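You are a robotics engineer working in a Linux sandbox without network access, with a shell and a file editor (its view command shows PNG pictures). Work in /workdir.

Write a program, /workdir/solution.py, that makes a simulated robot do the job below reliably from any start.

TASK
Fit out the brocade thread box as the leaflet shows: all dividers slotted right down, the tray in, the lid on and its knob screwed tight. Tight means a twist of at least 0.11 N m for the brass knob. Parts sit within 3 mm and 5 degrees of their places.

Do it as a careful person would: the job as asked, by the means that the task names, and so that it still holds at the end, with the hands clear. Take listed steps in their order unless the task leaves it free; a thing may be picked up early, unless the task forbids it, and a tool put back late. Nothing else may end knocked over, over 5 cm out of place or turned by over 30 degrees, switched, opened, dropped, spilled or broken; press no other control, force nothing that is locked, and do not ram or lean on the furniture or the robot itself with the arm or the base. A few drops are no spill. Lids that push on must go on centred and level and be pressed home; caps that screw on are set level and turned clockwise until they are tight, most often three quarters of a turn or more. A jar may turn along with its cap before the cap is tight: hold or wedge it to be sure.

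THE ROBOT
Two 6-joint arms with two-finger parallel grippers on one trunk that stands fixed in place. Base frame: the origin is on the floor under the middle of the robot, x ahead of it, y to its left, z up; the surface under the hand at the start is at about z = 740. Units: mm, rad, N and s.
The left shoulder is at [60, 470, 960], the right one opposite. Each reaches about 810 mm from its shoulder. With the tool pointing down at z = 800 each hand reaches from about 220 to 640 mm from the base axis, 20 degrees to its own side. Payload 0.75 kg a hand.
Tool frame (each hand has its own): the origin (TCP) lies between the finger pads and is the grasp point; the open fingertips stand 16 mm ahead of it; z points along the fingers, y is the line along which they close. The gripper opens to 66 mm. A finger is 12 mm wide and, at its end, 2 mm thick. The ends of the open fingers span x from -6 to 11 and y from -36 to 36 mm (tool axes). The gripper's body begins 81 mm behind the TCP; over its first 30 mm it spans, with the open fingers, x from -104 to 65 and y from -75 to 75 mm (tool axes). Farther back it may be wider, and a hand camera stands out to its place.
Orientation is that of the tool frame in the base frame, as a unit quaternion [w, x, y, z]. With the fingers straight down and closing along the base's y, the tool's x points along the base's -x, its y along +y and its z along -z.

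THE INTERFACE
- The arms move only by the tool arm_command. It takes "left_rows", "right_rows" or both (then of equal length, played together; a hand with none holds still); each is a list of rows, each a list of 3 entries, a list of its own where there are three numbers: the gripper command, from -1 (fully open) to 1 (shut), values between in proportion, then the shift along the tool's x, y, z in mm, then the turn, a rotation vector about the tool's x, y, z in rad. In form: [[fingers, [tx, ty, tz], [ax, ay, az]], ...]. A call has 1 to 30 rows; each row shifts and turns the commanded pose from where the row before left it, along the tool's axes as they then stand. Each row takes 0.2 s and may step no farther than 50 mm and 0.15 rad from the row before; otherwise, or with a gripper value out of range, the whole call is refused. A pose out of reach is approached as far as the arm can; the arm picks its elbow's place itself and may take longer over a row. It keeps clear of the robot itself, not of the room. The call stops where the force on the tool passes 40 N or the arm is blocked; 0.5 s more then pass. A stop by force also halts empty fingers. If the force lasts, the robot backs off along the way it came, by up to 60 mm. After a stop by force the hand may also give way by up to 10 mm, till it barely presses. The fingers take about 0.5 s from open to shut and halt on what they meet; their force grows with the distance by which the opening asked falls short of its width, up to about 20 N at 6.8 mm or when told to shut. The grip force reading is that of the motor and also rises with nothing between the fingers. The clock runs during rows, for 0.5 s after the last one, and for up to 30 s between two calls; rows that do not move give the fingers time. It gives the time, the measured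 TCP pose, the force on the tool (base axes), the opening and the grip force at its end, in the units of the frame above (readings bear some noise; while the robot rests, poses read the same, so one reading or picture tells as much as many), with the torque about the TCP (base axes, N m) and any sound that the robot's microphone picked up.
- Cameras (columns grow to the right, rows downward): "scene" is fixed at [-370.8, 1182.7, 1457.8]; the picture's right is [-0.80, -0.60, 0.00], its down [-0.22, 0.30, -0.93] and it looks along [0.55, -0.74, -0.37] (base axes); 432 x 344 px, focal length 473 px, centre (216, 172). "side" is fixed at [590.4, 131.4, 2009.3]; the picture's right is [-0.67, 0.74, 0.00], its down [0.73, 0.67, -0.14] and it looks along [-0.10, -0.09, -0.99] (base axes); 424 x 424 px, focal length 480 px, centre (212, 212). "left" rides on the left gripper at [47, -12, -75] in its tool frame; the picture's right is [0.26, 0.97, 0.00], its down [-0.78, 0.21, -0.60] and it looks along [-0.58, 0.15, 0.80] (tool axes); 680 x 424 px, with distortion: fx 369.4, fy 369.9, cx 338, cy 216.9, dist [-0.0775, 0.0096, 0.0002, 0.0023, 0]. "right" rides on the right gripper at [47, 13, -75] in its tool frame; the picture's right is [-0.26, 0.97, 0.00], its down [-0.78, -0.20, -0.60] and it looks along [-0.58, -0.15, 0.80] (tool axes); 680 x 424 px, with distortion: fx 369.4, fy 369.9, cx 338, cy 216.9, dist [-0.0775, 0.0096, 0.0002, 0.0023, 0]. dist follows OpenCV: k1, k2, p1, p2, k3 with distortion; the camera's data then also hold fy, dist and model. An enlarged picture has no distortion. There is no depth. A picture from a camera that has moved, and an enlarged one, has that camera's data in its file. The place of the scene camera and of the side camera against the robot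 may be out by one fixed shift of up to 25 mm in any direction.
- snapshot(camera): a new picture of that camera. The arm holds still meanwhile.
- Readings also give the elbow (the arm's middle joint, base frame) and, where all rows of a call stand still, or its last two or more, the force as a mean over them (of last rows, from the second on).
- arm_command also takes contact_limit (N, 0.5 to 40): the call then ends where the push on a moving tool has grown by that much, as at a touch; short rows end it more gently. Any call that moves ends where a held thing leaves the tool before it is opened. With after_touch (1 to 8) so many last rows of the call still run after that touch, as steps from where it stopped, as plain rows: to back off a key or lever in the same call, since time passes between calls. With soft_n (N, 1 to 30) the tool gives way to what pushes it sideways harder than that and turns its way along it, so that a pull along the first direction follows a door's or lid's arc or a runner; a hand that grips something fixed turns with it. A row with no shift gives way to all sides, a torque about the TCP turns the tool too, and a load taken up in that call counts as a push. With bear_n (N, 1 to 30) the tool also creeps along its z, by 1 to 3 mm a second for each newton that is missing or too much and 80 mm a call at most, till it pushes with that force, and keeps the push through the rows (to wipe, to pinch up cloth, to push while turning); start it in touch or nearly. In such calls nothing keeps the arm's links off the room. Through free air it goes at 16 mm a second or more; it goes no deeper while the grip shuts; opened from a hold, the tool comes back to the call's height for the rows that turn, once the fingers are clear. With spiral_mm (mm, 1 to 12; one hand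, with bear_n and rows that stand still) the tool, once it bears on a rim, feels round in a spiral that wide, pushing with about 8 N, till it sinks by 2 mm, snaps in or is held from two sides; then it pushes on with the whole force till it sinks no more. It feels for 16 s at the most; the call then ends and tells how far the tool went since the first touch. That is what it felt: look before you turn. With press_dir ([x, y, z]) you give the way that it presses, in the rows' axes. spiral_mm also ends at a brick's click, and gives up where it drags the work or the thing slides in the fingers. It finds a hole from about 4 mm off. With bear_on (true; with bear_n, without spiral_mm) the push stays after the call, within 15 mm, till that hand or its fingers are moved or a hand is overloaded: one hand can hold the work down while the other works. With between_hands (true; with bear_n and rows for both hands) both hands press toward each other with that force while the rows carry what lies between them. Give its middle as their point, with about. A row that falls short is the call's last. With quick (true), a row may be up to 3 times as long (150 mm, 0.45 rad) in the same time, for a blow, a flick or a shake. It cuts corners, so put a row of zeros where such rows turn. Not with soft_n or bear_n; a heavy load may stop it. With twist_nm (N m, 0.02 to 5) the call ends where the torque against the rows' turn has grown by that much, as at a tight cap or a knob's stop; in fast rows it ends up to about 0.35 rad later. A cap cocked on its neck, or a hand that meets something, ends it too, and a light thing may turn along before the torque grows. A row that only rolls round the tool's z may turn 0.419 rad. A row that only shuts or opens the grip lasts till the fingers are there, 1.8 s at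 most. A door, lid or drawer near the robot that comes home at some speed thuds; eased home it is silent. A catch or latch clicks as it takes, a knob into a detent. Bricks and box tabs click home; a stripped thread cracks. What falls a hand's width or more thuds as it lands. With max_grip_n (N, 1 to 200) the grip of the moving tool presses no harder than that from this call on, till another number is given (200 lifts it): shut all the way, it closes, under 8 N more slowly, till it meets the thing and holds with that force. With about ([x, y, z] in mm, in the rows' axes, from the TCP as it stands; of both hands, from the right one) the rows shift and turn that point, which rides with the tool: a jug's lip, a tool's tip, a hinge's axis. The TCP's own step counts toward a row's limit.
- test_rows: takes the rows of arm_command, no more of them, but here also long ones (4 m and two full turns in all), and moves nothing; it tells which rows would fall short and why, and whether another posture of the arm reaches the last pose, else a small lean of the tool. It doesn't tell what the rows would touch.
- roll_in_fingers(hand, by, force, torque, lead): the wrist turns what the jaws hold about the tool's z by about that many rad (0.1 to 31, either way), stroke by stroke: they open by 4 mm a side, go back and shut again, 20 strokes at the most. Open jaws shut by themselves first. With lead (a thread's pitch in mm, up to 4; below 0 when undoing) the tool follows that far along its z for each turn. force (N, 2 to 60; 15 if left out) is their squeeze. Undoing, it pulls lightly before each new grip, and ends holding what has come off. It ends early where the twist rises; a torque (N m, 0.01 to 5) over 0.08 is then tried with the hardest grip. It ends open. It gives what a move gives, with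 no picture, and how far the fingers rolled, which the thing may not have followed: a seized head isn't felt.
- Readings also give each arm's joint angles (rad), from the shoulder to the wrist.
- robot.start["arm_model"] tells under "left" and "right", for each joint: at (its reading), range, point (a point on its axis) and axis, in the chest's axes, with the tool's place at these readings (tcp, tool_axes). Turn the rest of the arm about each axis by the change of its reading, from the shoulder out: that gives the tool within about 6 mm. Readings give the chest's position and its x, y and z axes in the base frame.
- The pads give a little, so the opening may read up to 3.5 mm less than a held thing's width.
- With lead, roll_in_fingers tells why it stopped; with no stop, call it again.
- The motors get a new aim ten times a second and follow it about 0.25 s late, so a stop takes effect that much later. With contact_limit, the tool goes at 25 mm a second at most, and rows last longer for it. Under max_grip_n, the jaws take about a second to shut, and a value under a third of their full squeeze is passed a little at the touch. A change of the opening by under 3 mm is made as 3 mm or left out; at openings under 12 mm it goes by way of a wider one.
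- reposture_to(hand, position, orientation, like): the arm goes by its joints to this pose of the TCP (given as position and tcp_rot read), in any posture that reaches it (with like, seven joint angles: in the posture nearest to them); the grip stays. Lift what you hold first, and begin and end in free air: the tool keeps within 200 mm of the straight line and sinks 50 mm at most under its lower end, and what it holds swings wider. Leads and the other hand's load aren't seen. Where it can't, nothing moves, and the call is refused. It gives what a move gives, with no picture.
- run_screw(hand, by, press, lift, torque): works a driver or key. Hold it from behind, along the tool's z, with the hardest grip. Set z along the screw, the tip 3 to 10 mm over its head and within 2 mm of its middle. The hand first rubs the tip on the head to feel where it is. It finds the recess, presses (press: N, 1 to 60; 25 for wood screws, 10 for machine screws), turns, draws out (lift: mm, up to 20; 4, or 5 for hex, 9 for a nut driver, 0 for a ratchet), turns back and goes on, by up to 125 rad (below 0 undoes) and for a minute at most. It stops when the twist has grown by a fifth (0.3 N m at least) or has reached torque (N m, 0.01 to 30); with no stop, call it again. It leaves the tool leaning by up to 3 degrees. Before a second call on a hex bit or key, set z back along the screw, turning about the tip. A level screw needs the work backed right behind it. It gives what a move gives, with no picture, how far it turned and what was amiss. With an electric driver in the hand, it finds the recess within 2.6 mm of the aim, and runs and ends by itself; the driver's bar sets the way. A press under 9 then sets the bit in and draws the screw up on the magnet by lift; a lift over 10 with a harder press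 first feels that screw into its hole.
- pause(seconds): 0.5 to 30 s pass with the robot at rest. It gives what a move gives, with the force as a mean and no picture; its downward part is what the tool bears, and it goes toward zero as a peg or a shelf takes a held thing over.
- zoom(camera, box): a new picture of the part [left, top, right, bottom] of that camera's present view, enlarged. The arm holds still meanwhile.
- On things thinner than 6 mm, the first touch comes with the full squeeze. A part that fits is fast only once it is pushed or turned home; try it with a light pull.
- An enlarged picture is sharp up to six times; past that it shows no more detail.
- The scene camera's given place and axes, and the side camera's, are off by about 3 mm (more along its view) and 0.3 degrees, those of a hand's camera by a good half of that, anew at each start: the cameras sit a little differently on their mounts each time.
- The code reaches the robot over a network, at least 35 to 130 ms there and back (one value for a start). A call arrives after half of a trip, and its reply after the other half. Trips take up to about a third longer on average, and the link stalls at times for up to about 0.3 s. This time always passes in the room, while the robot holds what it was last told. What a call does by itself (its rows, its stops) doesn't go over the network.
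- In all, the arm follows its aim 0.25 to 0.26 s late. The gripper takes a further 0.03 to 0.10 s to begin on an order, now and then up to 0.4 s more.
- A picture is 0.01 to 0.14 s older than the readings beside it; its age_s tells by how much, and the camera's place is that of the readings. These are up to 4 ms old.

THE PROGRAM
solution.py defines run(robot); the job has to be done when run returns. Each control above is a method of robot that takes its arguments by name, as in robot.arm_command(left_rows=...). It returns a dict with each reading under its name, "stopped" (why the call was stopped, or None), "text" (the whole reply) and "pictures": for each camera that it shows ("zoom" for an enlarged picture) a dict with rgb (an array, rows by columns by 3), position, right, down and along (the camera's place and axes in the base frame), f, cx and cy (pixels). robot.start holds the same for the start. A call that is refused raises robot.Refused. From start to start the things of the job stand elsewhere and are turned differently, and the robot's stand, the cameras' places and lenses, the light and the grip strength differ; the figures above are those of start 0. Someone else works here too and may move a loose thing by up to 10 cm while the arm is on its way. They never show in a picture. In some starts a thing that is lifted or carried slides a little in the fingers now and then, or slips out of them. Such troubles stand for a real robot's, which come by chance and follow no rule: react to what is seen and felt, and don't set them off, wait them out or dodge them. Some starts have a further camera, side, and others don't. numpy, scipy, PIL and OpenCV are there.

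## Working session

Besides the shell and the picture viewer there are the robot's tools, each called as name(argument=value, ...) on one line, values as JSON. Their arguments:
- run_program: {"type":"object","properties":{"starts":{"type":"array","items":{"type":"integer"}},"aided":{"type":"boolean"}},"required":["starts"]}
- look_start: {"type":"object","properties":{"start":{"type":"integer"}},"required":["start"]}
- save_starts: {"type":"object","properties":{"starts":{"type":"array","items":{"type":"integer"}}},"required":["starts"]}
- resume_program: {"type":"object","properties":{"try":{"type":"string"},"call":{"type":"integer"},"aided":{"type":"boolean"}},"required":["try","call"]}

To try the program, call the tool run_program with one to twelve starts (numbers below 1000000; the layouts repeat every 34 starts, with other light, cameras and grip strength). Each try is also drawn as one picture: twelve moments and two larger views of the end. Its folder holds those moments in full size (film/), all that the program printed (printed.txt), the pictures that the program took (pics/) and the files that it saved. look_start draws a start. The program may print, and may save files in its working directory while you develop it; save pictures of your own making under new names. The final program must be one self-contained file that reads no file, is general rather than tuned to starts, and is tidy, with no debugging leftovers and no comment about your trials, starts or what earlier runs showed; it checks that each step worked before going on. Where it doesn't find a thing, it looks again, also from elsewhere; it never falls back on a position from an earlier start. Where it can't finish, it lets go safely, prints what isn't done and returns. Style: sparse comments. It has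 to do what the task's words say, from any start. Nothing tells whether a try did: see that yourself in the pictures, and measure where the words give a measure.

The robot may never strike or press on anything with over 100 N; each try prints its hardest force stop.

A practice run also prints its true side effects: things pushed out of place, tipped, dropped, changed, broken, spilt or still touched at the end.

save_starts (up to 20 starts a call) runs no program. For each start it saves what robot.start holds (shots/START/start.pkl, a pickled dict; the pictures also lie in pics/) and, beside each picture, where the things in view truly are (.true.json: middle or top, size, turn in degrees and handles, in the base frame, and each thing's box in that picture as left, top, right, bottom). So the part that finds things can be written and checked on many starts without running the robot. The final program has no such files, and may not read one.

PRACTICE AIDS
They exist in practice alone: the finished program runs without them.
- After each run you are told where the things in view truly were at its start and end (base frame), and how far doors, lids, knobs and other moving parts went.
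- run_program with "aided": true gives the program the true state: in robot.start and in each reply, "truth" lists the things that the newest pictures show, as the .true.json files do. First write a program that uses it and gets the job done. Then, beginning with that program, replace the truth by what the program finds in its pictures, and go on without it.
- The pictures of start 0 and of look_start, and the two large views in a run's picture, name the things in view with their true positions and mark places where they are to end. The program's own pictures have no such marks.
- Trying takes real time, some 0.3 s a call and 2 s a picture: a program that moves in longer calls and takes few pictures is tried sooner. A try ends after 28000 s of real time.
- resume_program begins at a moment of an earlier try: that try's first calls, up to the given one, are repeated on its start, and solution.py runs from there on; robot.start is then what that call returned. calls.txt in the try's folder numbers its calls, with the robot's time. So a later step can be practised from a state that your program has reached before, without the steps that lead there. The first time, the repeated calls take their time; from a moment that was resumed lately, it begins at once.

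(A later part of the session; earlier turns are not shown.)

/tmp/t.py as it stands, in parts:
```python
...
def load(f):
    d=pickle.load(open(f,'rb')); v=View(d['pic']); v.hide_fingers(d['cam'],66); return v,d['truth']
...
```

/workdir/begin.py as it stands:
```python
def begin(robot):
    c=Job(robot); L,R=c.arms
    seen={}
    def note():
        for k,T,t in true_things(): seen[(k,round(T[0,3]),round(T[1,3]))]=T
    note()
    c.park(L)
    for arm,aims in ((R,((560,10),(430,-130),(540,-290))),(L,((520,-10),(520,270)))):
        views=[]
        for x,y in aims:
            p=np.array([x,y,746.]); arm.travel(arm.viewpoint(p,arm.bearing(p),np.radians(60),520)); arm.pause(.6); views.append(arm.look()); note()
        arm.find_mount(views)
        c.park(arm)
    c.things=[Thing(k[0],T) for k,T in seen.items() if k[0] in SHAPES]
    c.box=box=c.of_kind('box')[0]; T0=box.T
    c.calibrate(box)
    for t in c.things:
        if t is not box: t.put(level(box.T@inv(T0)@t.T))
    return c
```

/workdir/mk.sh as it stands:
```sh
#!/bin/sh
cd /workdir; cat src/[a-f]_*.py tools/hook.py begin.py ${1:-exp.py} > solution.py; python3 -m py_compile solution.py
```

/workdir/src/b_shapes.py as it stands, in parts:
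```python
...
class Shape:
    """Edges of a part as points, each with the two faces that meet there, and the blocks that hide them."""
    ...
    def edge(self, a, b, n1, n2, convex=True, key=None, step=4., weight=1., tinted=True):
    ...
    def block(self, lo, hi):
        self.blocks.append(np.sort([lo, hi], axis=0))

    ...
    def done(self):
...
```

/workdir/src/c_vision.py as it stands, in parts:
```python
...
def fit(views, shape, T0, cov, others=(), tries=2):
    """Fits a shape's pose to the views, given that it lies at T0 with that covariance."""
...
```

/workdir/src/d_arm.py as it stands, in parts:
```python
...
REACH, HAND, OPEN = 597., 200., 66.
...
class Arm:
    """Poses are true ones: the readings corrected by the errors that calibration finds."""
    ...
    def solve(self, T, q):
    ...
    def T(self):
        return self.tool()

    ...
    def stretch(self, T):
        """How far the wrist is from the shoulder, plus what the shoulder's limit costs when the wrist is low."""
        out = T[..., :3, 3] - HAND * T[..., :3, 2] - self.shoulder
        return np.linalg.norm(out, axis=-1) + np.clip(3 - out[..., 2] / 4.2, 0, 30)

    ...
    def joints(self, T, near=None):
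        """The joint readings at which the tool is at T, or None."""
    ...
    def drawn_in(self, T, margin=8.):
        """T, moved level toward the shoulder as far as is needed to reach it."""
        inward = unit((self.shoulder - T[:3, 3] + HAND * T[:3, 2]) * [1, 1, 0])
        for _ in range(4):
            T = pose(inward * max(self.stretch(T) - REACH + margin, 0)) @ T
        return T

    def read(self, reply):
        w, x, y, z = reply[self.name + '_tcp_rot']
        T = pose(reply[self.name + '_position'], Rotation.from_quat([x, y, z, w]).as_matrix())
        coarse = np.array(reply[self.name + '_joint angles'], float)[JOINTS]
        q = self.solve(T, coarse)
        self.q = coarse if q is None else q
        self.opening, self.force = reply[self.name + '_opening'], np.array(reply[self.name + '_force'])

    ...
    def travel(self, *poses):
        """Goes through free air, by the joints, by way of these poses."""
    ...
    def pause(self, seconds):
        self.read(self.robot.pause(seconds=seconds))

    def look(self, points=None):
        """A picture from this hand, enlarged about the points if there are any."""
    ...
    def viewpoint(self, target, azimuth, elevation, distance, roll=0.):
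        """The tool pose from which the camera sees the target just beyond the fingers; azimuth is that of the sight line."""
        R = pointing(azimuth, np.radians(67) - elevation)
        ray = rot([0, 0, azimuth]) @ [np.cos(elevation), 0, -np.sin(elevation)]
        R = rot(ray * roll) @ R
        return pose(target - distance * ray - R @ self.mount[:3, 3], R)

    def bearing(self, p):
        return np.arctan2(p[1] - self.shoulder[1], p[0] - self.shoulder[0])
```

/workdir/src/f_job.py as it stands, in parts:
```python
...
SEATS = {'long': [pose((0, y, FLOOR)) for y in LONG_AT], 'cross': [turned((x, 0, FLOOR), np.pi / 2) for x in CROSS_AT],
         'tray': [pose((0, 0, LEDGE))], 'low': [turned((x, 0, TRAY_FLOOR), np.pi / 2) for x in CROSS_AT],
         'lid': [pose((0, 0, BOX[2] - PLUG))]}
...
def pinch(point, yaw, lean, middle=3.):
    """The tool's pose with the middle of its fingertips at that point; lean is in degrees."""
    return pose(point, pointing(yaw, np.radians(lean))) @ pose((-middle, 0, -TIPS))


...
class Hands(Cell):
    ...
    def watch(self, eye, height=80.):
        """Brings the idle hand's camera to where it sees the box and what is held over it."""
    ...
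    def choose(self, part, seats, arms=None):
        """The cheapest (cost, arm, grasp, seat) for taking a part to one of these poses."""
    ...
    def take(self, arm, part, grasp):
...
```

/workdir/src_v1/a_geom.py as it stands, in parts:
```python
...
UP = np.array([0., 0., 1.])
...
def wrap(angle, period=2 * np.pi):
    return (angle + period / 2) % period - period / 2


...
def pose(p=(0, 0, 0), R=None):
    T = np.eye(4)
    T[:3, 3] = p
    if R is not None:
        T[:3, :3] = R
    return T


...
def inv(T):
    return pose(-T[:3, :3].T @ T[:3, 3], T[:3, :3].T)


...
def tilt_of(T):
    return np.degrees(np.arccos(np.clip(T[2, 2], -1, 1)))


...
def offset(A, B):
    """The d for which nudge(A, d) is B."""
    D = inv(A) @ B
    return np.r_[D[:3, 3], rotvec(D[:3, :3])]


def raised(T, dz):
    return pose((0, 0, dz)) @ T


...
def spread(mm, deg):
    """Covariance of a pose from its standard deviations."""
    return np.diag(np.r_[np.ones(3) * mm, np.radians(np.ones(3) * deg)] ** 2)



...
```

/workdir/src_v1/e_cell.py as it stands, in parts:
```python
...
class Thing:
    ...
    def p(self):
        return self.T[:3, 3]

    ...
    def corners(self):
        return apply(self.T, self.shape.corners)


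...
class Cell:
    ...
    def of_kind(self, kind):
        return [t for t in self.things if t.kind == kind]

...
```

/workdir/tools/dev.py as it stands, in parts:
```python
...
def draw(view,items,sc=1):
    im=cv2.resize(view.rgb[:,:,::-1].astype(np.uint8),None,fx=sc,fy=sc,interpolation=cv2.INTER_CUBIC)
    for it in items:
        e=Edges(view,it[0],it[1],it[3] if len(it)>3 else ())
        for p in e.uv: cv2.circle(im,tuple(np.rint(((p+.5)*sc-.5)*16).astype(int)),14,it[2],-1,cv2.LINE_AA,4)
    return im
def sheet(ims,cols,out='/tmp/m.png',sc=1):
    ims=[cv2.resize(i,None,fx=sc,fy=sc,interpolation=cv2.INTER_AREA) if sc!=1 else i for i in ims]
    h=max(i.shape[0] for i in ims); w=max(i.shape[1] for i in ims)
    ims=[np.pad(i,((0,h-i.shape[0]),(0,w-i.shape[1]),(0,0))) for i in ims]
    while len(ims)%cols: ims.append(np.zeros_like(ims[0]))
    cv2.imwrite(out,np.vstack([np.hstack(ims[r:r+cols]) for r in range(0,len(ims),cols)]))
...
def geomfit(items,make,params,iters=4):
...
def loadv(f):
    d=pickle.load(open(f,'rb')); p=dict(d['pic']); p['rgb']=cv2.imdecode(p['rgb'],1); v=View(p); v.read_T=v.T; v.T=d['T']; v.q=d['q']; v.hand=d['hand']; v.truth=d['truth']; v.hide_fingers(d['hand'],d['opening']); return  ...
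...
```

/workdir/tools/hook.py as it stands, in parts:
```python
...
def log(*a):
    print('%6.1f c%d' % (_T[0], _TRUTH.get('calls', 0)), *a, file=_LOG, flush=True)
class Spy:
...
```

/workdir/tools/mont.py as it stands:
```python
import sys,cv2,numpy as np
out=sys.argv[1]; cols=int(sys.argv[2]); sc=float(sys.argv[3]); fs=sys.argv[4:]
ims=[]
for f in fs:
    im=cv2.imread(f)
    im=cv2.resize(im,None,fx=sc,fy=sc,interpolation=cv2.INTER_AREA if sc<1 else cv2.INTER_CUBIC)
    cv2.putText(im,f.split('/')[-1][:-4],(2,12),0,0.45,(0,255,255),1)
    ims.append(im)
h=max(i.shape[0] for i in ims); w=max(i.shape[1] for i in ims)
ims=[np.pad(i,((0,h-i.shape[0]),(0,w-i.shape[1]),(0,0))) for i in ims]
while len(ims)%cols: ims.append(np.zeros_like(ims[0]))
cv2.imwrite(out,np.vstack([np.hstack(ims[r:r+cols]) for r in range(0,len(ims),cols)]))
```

```bash
cd /workdir && cat > exp3.py <<'E'
def run(robot):
    c=begin(Spy(robot)); L,R=c.arms; box=c.box
    lid=c.of_kind('lid')[0]; knob=c.of_kind('knob')[0]
    for az,el in ((0,25),(-40,20)):
        try:
            R.travel(R.drawn_in(R.viewpoint(lid.p+10*UP,R.bearing(lid.p)+np.radians(az),np.radians(el+10),330))); R.pause(.6); R.look(lid.corners())
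        except Trouble as e: log(e)
    cost,arm,G,i=c.choose(lid,[box.T@SEATS['lid'][0]]); log('lid',cost,arm.name,180-tilt_of(G))
    c.watch(L); c.take(arm,lid,G)
    arm.travel(arm.drawn_in(raised(box.T,230)@inv(lid.rel))); arm.pause(.6)
    L.look(lid.corners())
    for az,el in ((-60,5),(-40,-5),(-70,-12)):
        try:
            L.travel(L.viewpoint(lid.p,np.radians(az),np.radians(el),330)); L.pause(.6); v=L.look(); 
            L.look(lid.corners()); k=np.argmin(np.linalg.norm(lid.corners()-L.T[:3,3],axis=1)); L.look(lid.corners()[k:k+1])
        except Trouble as e: log(e)
    _pk.dump(lid.T,open('lid.pkl','wb'))
E
./mk.sh exp3.py
python3 - <<'E'
import pickle,numpy as np,glob
np.set_printoptions(precision=1,suppress=True)
for r in ('018_start28','019_start28','019_start2','017_start28'):
    J=pickle.load(open(f'/workdir/runs/{r}/joints.pkl','rb'))
    F=np.array([j[4] for j in J if j[7]>=9])
    print(r,len(F),np.percentile(F[:,2],[0,5,50,90,95,98,100]),np.percentile(np.hypot(F[:,0],F[:,1]),[50,90,98]))
E
```

```text
018_start28 139 [-3.2 -1.6 -0.4  1.5  2.5  6.6 28.5] [2.3 5.5 7.7]
019_start28 78 [-1.9 -1.4  0.8  1.9  2.2  2.3  2.5] [4.  7.8 9.4]
019_start2 78 [-2.2 -1.7 -0.6  0.6  0.9  1.2  2.1] [2.9 5.7 7.6]
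017_start28 100 [-3.8 -2.  -0.4  3.   5.3 13.4 21.2] [2.4 5.3 7.2]
```

run_program(starts=[28], aided=true)

```text
start 28: the program crashed; ended at 134 s after 79 calls; force stops 0; side effects: none; picture: runs/020_start28/film.png
truly, at the start (base frame, mm): low divider middle [315.0, 350.0, 757.0], turned -90.0 degrees; cross divider middle [355.0, 350.0, 766.0], turned -90.0 degrees; low divider middle [395.0, 350.0, 757.0], turned -90.0 degrees; cross divider middle [435.0, 350.0, 766.0], turned -90.0 degrees; long divider middle [475.0, 350.0, 766.0], turned -90.0 degrees; low divider middle [515.0, 350.0, 757.0], turned -90.0 degrees; cross divider middle [555.0, 350.0, 766.0], turned -90.0 degrees; long divider middle [595.0, 350.0, 766.0], turned -90.0 degrees; lift-out tray middle [365.0, -170.0, 759.0], turned -87.0 degrees; brocade lid middle [545.0, -170.0, 768.0], turned -92.0 degrees; brass knob middle [286.0, 6.0, 755.0], turned -95.0 degrees; brocade thread box middle [475.0, 90.0, 785.0], turned -90.0 degrees; cartonnage board middle [455.0, 90.0, 749.0], turned -90.0 degrees
truly, at the end (base frame, mm): low divider middle [315.0, 350.0, 757.0], turned -90.0 degrees; cross divider middle [355.0, 350.0, 766.0], turned -90.0 degrees; low divider middle [395.0, 350.0, 757.0], turned -90.0 degrees; cross divider middle [435.0, 350.0, 766.0], turned -90.0 degrees; long divider middle [475.0, 350.0, 766.0], turned -90.0 degrees; low divider middle [515.0, 350.0, 757.0], turned -90.0 degrees; cross divider middle [555.0, 350.0, 766.0], turned -90.0 degrees; long divider middle [595.0, 350.0, 766.0], turned -90.0 degrees; lift-out tray middle [365.0, -170.0, 759.0], turned -87.0 degrees; brocade lid middle [545.0, -170.0, 768.0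], turned -92.0 degrees; brass knob middle [286.0, 6.0, 755.0], turned -95.0 degrees; brocade thread box middle [475.0, 90.0, 785.0], turned -90.0 degrees; cartonnage board middle [455.0, 90.0, 749.0], turned -90.0 degrees; thread box leaflet middle [769.0, 12.0, 873.0], turned -91.0 degrees
Traceback (most recent call last):
  File "solution.py", line 1199, in run
    c.watch(L); c.take(arm,lid,G)
                ~~~~~~^^^^^^^^^^^
  File "solution.py", line 948, in take
    arm.travel(arm.drawn_in(raised(T, depth + 40)))
    ~~~~~~~~~~^^^^^^^^^^^^^^^^^^^^^^^^^^^^^^^^^^^^^
  File "solution.py", line 657, in travel
    raise Trouble(f'the {self.name} arm has no posture for a pose')
<run_path>.Trouble: the right arm has no posture for a pose
```

```bash
cd /workdir && tail -12 runs/020_start28/log.txt | cut -c1-200; ls runs/020_start28; rm -f /tmp/m.png; python3 tools/mont.py /tmp/m.png 2 1 $(ls runs/020_start28/v*.jpg | tail -4)
```

```text
  77.7 c49    right [-1.67  0.23 -0.25  2.12  2.66  1.73 -0.08  0.09 -0.02 -0.02] [0.03 0.07 0.05] [0.15 0.01 0.01]
  84.0 c52   fit v016 box 0.92/280 [474.9  85.8 745.1] yaw -91.0 tilt 0.2 step [-0.2 -0.6 -0.3] [ 0.1  0.2 -0. ] true [475.0, 90.0] 746.0 -90.0 0
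  90.0 c55   fit v017 box 0.92/321 [476.3  85.  744.5] yaw -91.1 tilt 0.1 step [ 0.5  0.8 -0.9] [-0.  -0.1 -0.1] true [475.0, 90.0] 746.0 -90.0 0
  95.1 c58   fit v018 box 0.91/270 [475.9  86.  744.9] yaw -91.1 tilt 0.2 step [-0.4  0.4 -0.5] [ 0.1  0.2 -0.1] true [475.0, 90.0] 746.0 -90.0 0
  99.0 c61   fit v019 box 0.95/347 [474.6  86.2 744.2] yaw -90.9 tilt 0.2 step [-0.6 -0.9 -1.2] [-0.   0.2  0.1] true [475.0, 90.0] 746.0 -90.0 0
 105.3 c64   fit v020 box 0.91/338 [477.   85.2 746.1] yaw -91.0 tilt 0.2 step [0.4 1.5 0.7] [ 0.2  0.  -0. ] true [475.0, 90.0] 746.0 -90.0 0
 109.8 c67   fit v021 box 0.94/218 [475.1  85.6 744.3] yaw -91.0 tilt 0.1 step [ 0.  -0.4 -1.1] [ 0.   0.1 -0. ] true [475.0, 90.0] 746.0 -90.0 0
 114.8 c68 calib [474.9  84.3 745.4] yaw -91.1 tilt 0.0 [0.8 1.4 0.5 0.6 1.1 1.5 0.6 0.6 0.3 0.7 1.2 0.9 0.7 0.5 0.7 0.5]
 114.8 c68    left [ 1.84 -0.01 -0.13 -2.24 -1.83  3.44 -0.13  0.06 -0.37  0.02] [-0.16  0.03 -0.02] [ 0.08 -0.03  0.01]
 114.8 c68    right [-1.65  0.27 -0.28  2.03  2.79  1.77  0.12 -0.01  0.03 -0.02] [-0.29 -0.04  0.06] [0.27 0.01 0.09]
 124.1 c74 lid 36.551139999589225 right 36.0
 134.1 c79   fit v024 lid 0.83/103 [ 544.  -175.2  756.3] yaw -92.9 tilt 0.6 step [-2.   3.7 -1. ] [-0.6  0.1  0.2] true [545.0, -170.0] 758.0 -92.0 0
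calls.txt
film
film.png
joints.pkl
log.txt
pics
printed.txt
solution.py
v001.jpg
v001.pkl
v002.jpg
v002.pkl
v003.jpg
v003.pkl
v004.jpg
v004.pkl
v005.jpg
v005.pkl
v006.jpg
v006.pkl
v007.jpg
v007.pkl
v008.jpg
v008.pkl
v009.jpg
v009.pkl
v010.jpg
v010.pkl
v011.jpg
v011.pkl
v012.jpg
v012.pkl
v013.jpg
v013.pkl
v014.jpg
v014.pkl
v015.jpg
v015.pkl
v016.jpg
v016.pkl
v017.jpg
v017.pkl
v018.jpg
v018.pkl
v019.jpg
v019.pkl
v020.jpg
v020.pkl
v021.jpg
v021.pkl
v022.jpg
v022.pkl
v023.jpg
v023.pkl
v024.jpg
v024.pkl
```

View /tmp/m.png

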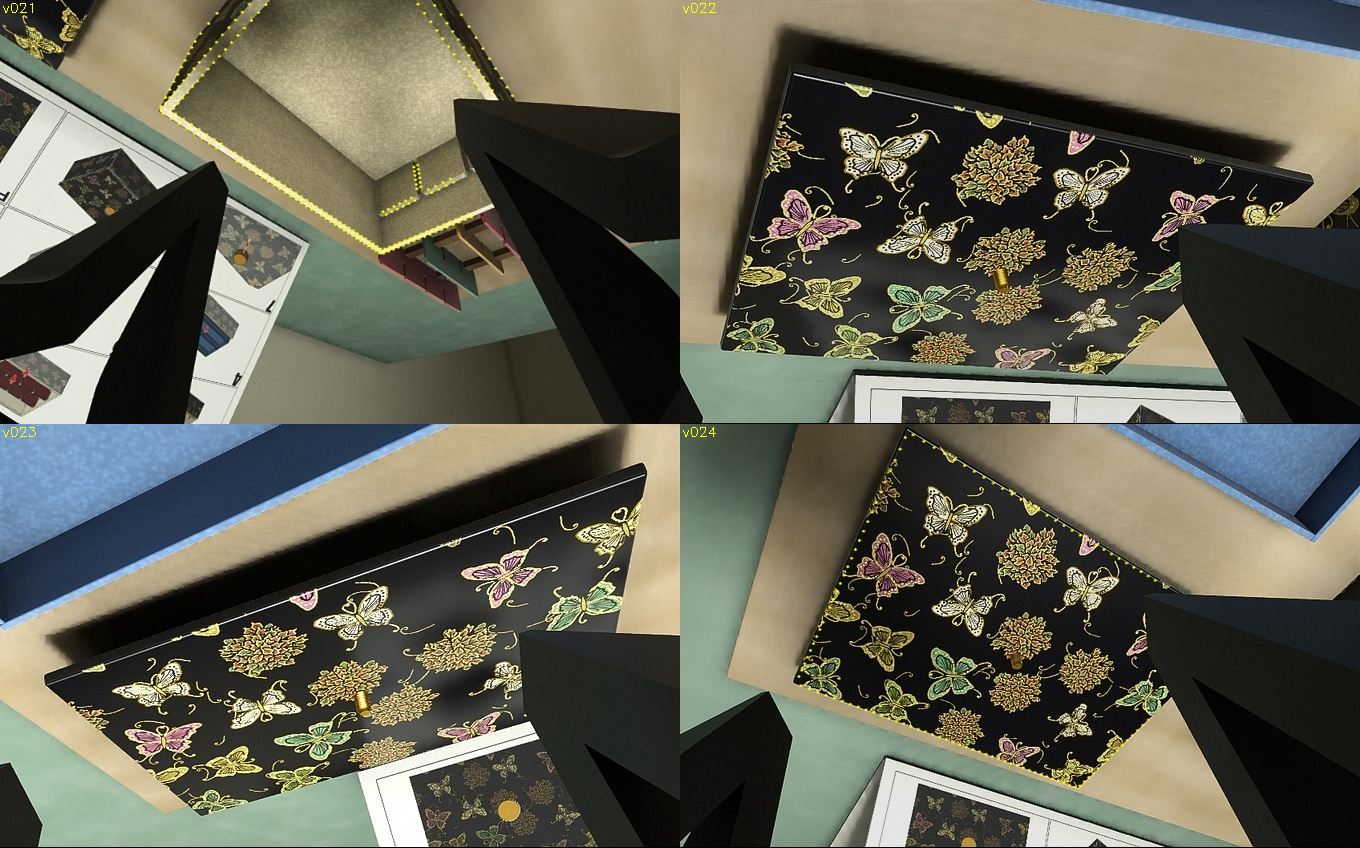

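```bash
cd /workdir && python3 - <<'E'
s=open('exp3.py').read()
s=s.replace("""    for az,el in ((0,25),(-40,20)):
        try:
            R.travel(R.drawn_in(R.viewpoint(lid.p+10*UP,R.bearing(lid.p)+np.radians(az),np.radians(el+10),330))); R.pause(.6); R.look(lid.corners())
        except Trouble as e: log(e)
""","")
s=s.replace("c.choose(lid,[box.T@SEATS['lid'][0]])","c.choose(lid,[lid.T])")
s=s.replace("arm.travel(arm.drawn_in(raised(box.T,230)@inv(lid.rel)))","arm.travel(arm.drawn_in(pose((-60,130,220))@arm.T))")
open('exp3.py','w').write(s)
E
./mk.sh exp3.py; cat > /tmp/t.py <<'E'
exec(open('/workdir/tools/dev.py').read())
class Rb: start=pickle.load(open('/workdir/shots/28/start.pkl','rb'))
R=Arm(Rb,'right'); print(R.limits)
for lean in (0,12,24,30,36):
  for yaw in (0,30,45,60,90):
    T=pinch((545,-170,800),np.radians(yaw),lean); 
    out = T[:3, 3] - HAND * T[:3, 2] - R.shoulder
    waist = -np.arctan2(out[1], out[0])
    near = np.array([waist, .4, 1.2, 0, 1.3, wrap(waist + np.arctan2(-T[0, 1], T[1, 1]))])
    print(lean,yaw,round(R.stretch(T)),R.solve(T,near))
E
python3 /tmp/t.py
```

```text
[[-3.05  3.05]
 [-1.82  1.22]
 [ 0.03  3.11]
 [-3.05  3.05]
 [-1.83  2.2 ]
 [-3.05  3.05]]
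0 0 576 [0.55 0.96 0.83 0.   1.35 0.55]
0 30 576 [0.55 0.97 0.83 0.   1.35 0.03]
0 45 576 [ 0.56  0.97  0.83 -0.    1.35 -0.23]
0 60 576 [ 0.56  0.96  0.83 -0.    1.35 -0.49]
0 90 575 [ 0.56  0.96  0.84 -0.    1.34  5.27]
12 0 538 [ 0.6   0.8   1.15 -0.14  1.01  0.66]
12 30 531 [ 0.56  0.78  1.2  -0.01  0.95  0.04]
12 45 532 [ 0.54  0.78  1.19  0.06  0.96 -0.28]
12 60 536 [ 0.52  0.8   1.16  0.12  1.   -0.59]
12 90 552 [ 0.49  0.86  1.05  0.2   1.14 -1.16]
24 0 501 [ 0.64  0.71  1.39 -0.37  0.74  0.88]
24 30 487 [ 0.56  0.67  1.47 -0.03  0.59  0.05]
24 45 489 [ 0.51  0.67  1.46  0.19  0.62 -0.4 ]
24 60 498 [ 0.47  0.7   1.4   0.35  0.71 -0.8 ]
24 90 532 [ 0.42  0.81  1.19  0.45  1.01 -1.37]
30 0 485 [ 0.67  0.68  1.48 -0.55  0.63  1.06]
30 30 466 [ 0.56  0.63  1.58 -0.05  0.41  0.07]
30 45 469 [ 0.5   0.64  1.56  0.32  0.45 -0.54]
30 60 481 [ 0.45  0.67  1.5   0.53  0.59 -0.98]
30 90 523 [ 0.38  0.8   1.25  0.6   0.97 -1.5 ]
36 0 469 [ 0.69  0.66  1.56 -0.8   0.55  1.31]
36 30 446 [ 0.56  0.6   1.68 -0.1   0.23  0.13]
36 45 450 [ 0.49  0.61  1.66  0.59  0.31 -0.81]
36 60 465 [ 0.43  0.65  1.59  0.79  0.5  -1.25]
36 90 516 [ 0.35  0.8   1.3   0.74  0.95 -1.64]
```

run_program(starts=[28], aided=true)

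```text
start 28: the program ran to its end; ended at 161 s after 96 calls; force stops 0; side effects: tbox lid is still touched; picture: runs/021_start28/film.png
truly, at the start (base frame, mm): low divider middle [315.0, 350.0, 757.0], turned -90.0 degrees; cross divider middle [355.0, 350.0, 766.0], turned -90.0 degrees; low divider middle [395.0, 350.0, 757.0], turned -90.0 degrees; cross divider middle [435.0, 350.0, 766.0], turned -90.0 degrees; long divider middle [475.0, 350.0, 766.0], turned -90.0 degrees; low divider middle [515.0, 350.0, 757.0], turned -90.0 degrees; cross divider middle [555.0, 350.0, 766.0], turned -90.0 degrees; long divider middle [595.0, 350.0, 766.0], turned -90.0 degrees; lift-out tray middle [365.0, -170.0, 759.0], turned -87.0 degrees; brocade lid middle [545.0, -170.0, 768.0], turned -92.0 degrees; brass knob middle [286.0, 6.0, 755.0], turned -95.0 degrees; brocade thread box middle [475.0, 90.0, 785.0], turned -90.0 degrees; cartonnage board middle [455.0, 90.0, 749.0], turned -90.0 degrees
truly, at the end (base frame, mm): low divider middle [315.0, 350.0, 757.0], turned -90.0 degrees; cross divider middle [355.0, 350.0, 766.0], turned -90.0 degrees; low divider middle [395.0, 350.0, 757.0], turned -90.0 degrees; cross divider middle [435.0, 350.0, 766.0], turned -90.0 degrees; long divider middle [475.0, 350.0, 766.0], turned -90.0 degrees; low divider middle [515.0, 350.0, 757.0], turned -90.0 degrees; cross divider middle [555.0, 350.0, 766.0], turned -90.0 degrees; long divider middle [595.0, 350.0, 766.0], turned -90.0 degrees; lift-out tray middle [365.0, -170.0, 759.0], turned -87.0 degrees; brocade lid middle [418.0, -119.0, 1081.0], turned -93.0 degrees; brass knob middle [286.0, 6.0, 755.0], turned -95.0 degrees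; brocade thread box middle [475.0, 90.0, 785.0], turned -90.0 degrees; cartonnage board middle [455.0, 90.0, 749.0], turned -90.0 degrees
```

```bash
cd /workdir && tail -9 runs/021_start28/log.txt | cut -c1-200; ls runs/021_start28/v*.jpg | tail -11; rm -f /tmp/m.png; python3 tools/mont.py /tmp/m.png 2 1 $(ls runs/021_start28/v*.jpg | tail -6)
```

```text
 115.1 c68 calib [474.9  84.4 745.2] yaw -91.0 tilt 0.0 [0.7 1.3 0.8 0.7 1.2 1.1 0.5 0.7 0.7 1.  0.9 1.  0.9 0.4 0.5 0.9]
 115.1 c68    left [ 1.83 -0.   -0.11 -2.25 -1.85  3.47 -0.12  0.07 -0.32 -0.06] [-0.24 -0.01 -0.02] [ 0.08 -0.04  0.02]
 115.1 c68    right [-1.66  0.29 -0.25  2.06  2.79  1.75  0.15 -0.01  0.03  0.02] [-0.16 -0.05  0.09] [0.27 0.01 0.06]
 115.1 c68 lid 0.5533930537969494 right 8.999999999999972
 125.8 c73   fit v022 lid 0.89/116 [ 543.1 -177.7  757.1] yaw -93.1 tilt 1.3 step [ 0.7  2.9 -0.2] [-1.3 -0.2 -0. ] true [545.0, -170.0] 758.0 -92.0 0
 143.4 c80 at grasp [-0.9  0.2 -0.4] [ 0.1 -0.2  0. ]
 144.3 c81 shut 4.9 [-0.9  0.4 -0.5] [ 0.2 -0.2 -0.1] [3.3 2.4 1. ]
 147.1 c82 lift 4.9 [ 3.4 -0.8  5.3] [0.1 1.  0.1] [-1.5 -1.  -2.9]
 160.7 c96 the left arm has no posture for a pose
runs/021_start28/v019.jpg
runs/021_start28/v020.jpg
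runs/021_start28/v021.jpg
runs/021_start28/v022.jpg
runs/021_start28/v023.jpg
runs/021_start28/v024.jpg
runs/021_start28/v025.jpg
runs/021_start28/v026.jpg
runs/021_start28/v027.jpg
runs/021_start28/v028.jpg
runs/021_start28/v029.jpg
```

View /tmp/m.png

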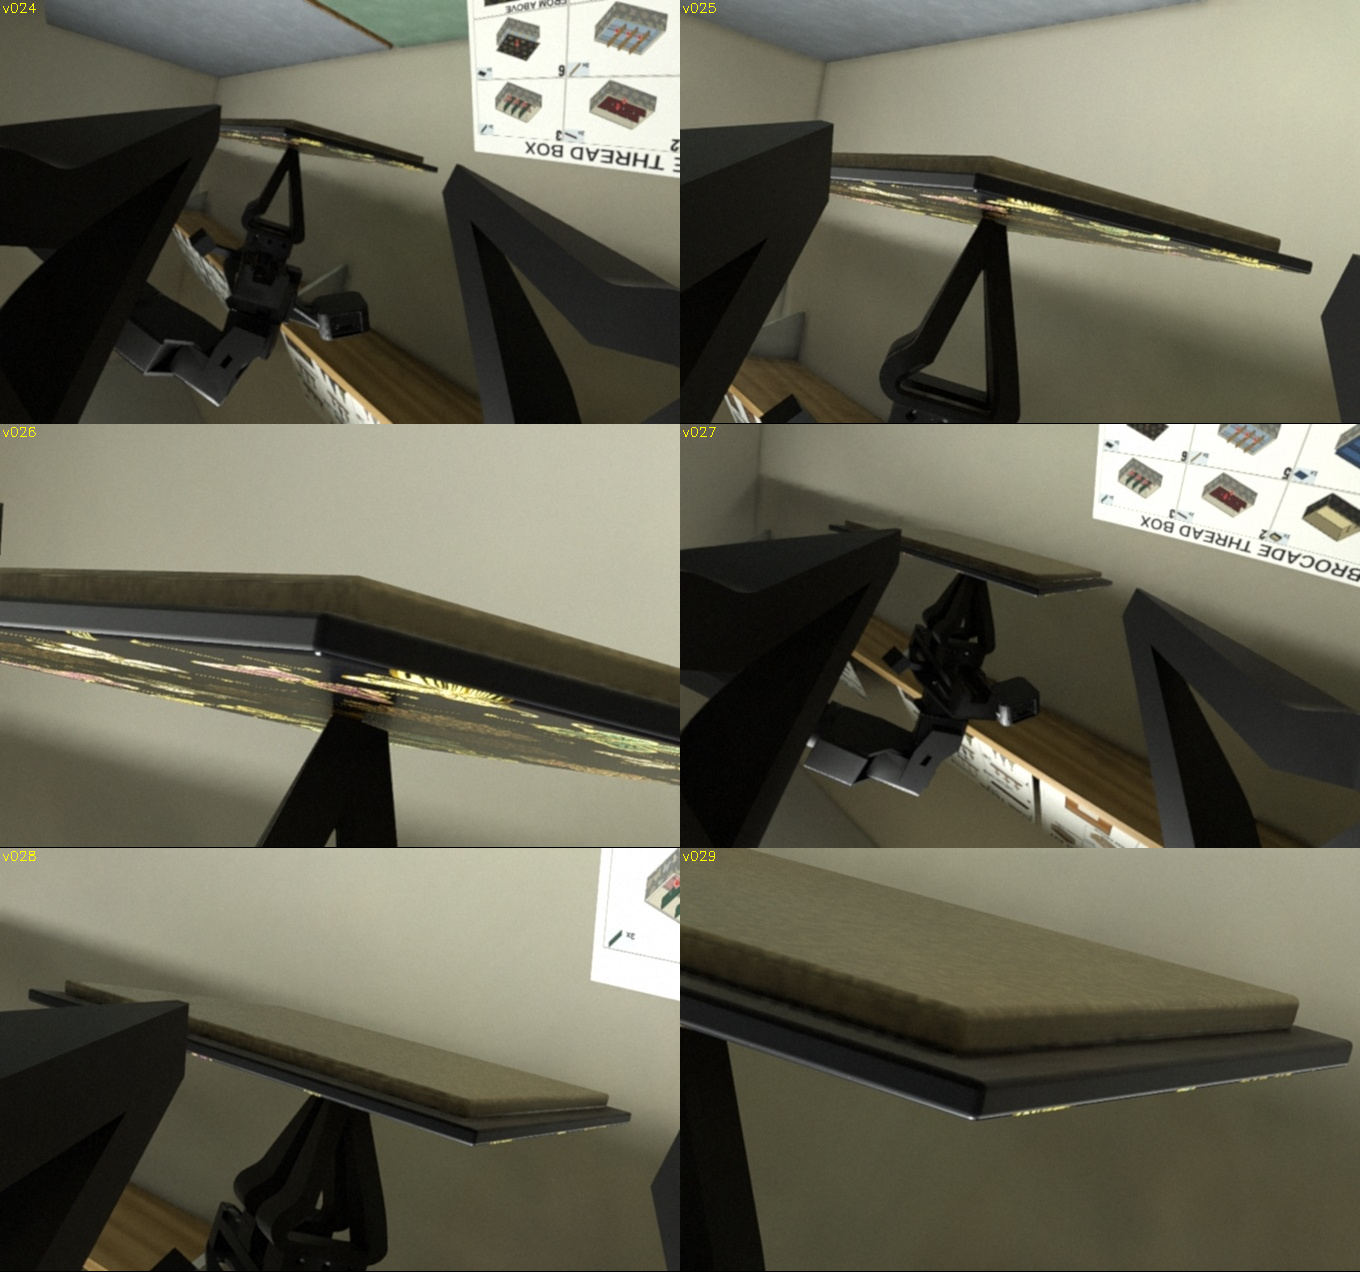

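```bash
cd /workdir && cat > /tmp/t.py <<'E'
exec(open('/workdir/tools/dev.py').read())
T=pickle.load(open('/workdir/runs/021_start28/lid.pkl','rb'))
def make(p):
    s=Shape(None,creases=1.)
    def ring(hx,hy,z,n,N,**k):
        for sx, sy in ((1, 0), (-1, 0), (0, 1), (0, -1)):
            c, d = np.array([sx * hx, sy * hy, z]), np.array([abs(sy) * hx, abs(sx) * hy, 0])
            s.edge(c-d,c+d,n,(sx,sy,0),step=np.linalg.norm(2*d)/N,**k)
    def posts(hx,hy,a,b):
        for sx in (-1,1):
            for sy in (-1,1): s.edge((sx*hx,sy*hy,a+1),(sx*hx,sy*hy,b-1),(sx,0,0),(0,sy,0),step=(b-a-2)/4,weight=3)
    ring(103,73,10,UP,80); ring(103,73,p['z'],-UP,80); ring(p['x'],p['y'],p['b'],-UP,80)
    posts(103,73,p['z'],10); posts(p['x'],p['y'],p['b'],p['z'])
    s.block((-103,-73,p['z']),(103,73,10)); s.block((-p['x'],-p['y'],p['b']),(p['x'],p['y'],p['z']))
    return s.done()
P=dict(z=6.,x=94.,y=64.,b=0.)
items=[];ims=[]
for n in (25,26,28,29):
    v=loadv('/workdir/runs/021_start28/v%03d.pkl'%n)
    f=fit([v],make(P),T,spread(3,1.5),tries=4); print(f.score,offset(T,f.T)); items.append([v,f.T,()])
geomfit(items,make,P)
sheet([draw(v,[(make(P),U,(0,255,255))]) for v,U,_ in items],2)
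E
rm -f /tmp/m.png; python3 /tmp/t.py
```

```text
0.7696453815817111 [ 2.91 -2.13 -0.05  0.01  0.01 -0.  ]
0.7751302658362681 [-1.44 -4.38  0.44  0.01  0.01 -0.01]
0.746871100163307 [ 4.53 -0.13  1.08  0.01  0.02 -0.01]
0.6472884740705894 [ 2.53 -5.51  0.53  0.01  0.02 -0.01]
{'z': 6.02, 'x': 94.09, 'y': 63.91, 'b': 0.06} rms 0.7
{'z': 6.03, 'x': 94.12, 'y': 63.86, 'b': 0.07} rms 0.7
{'z': 6.03, 'x': 94.05, 'y': 63.82, 'b': 0.05} rms 0.52
{'z': 6.03, 'x': 94.03, 'y': 63.8, 'b': 0.05} rms 0.51
sd [0.02 0.06 0.08 0.05]
```

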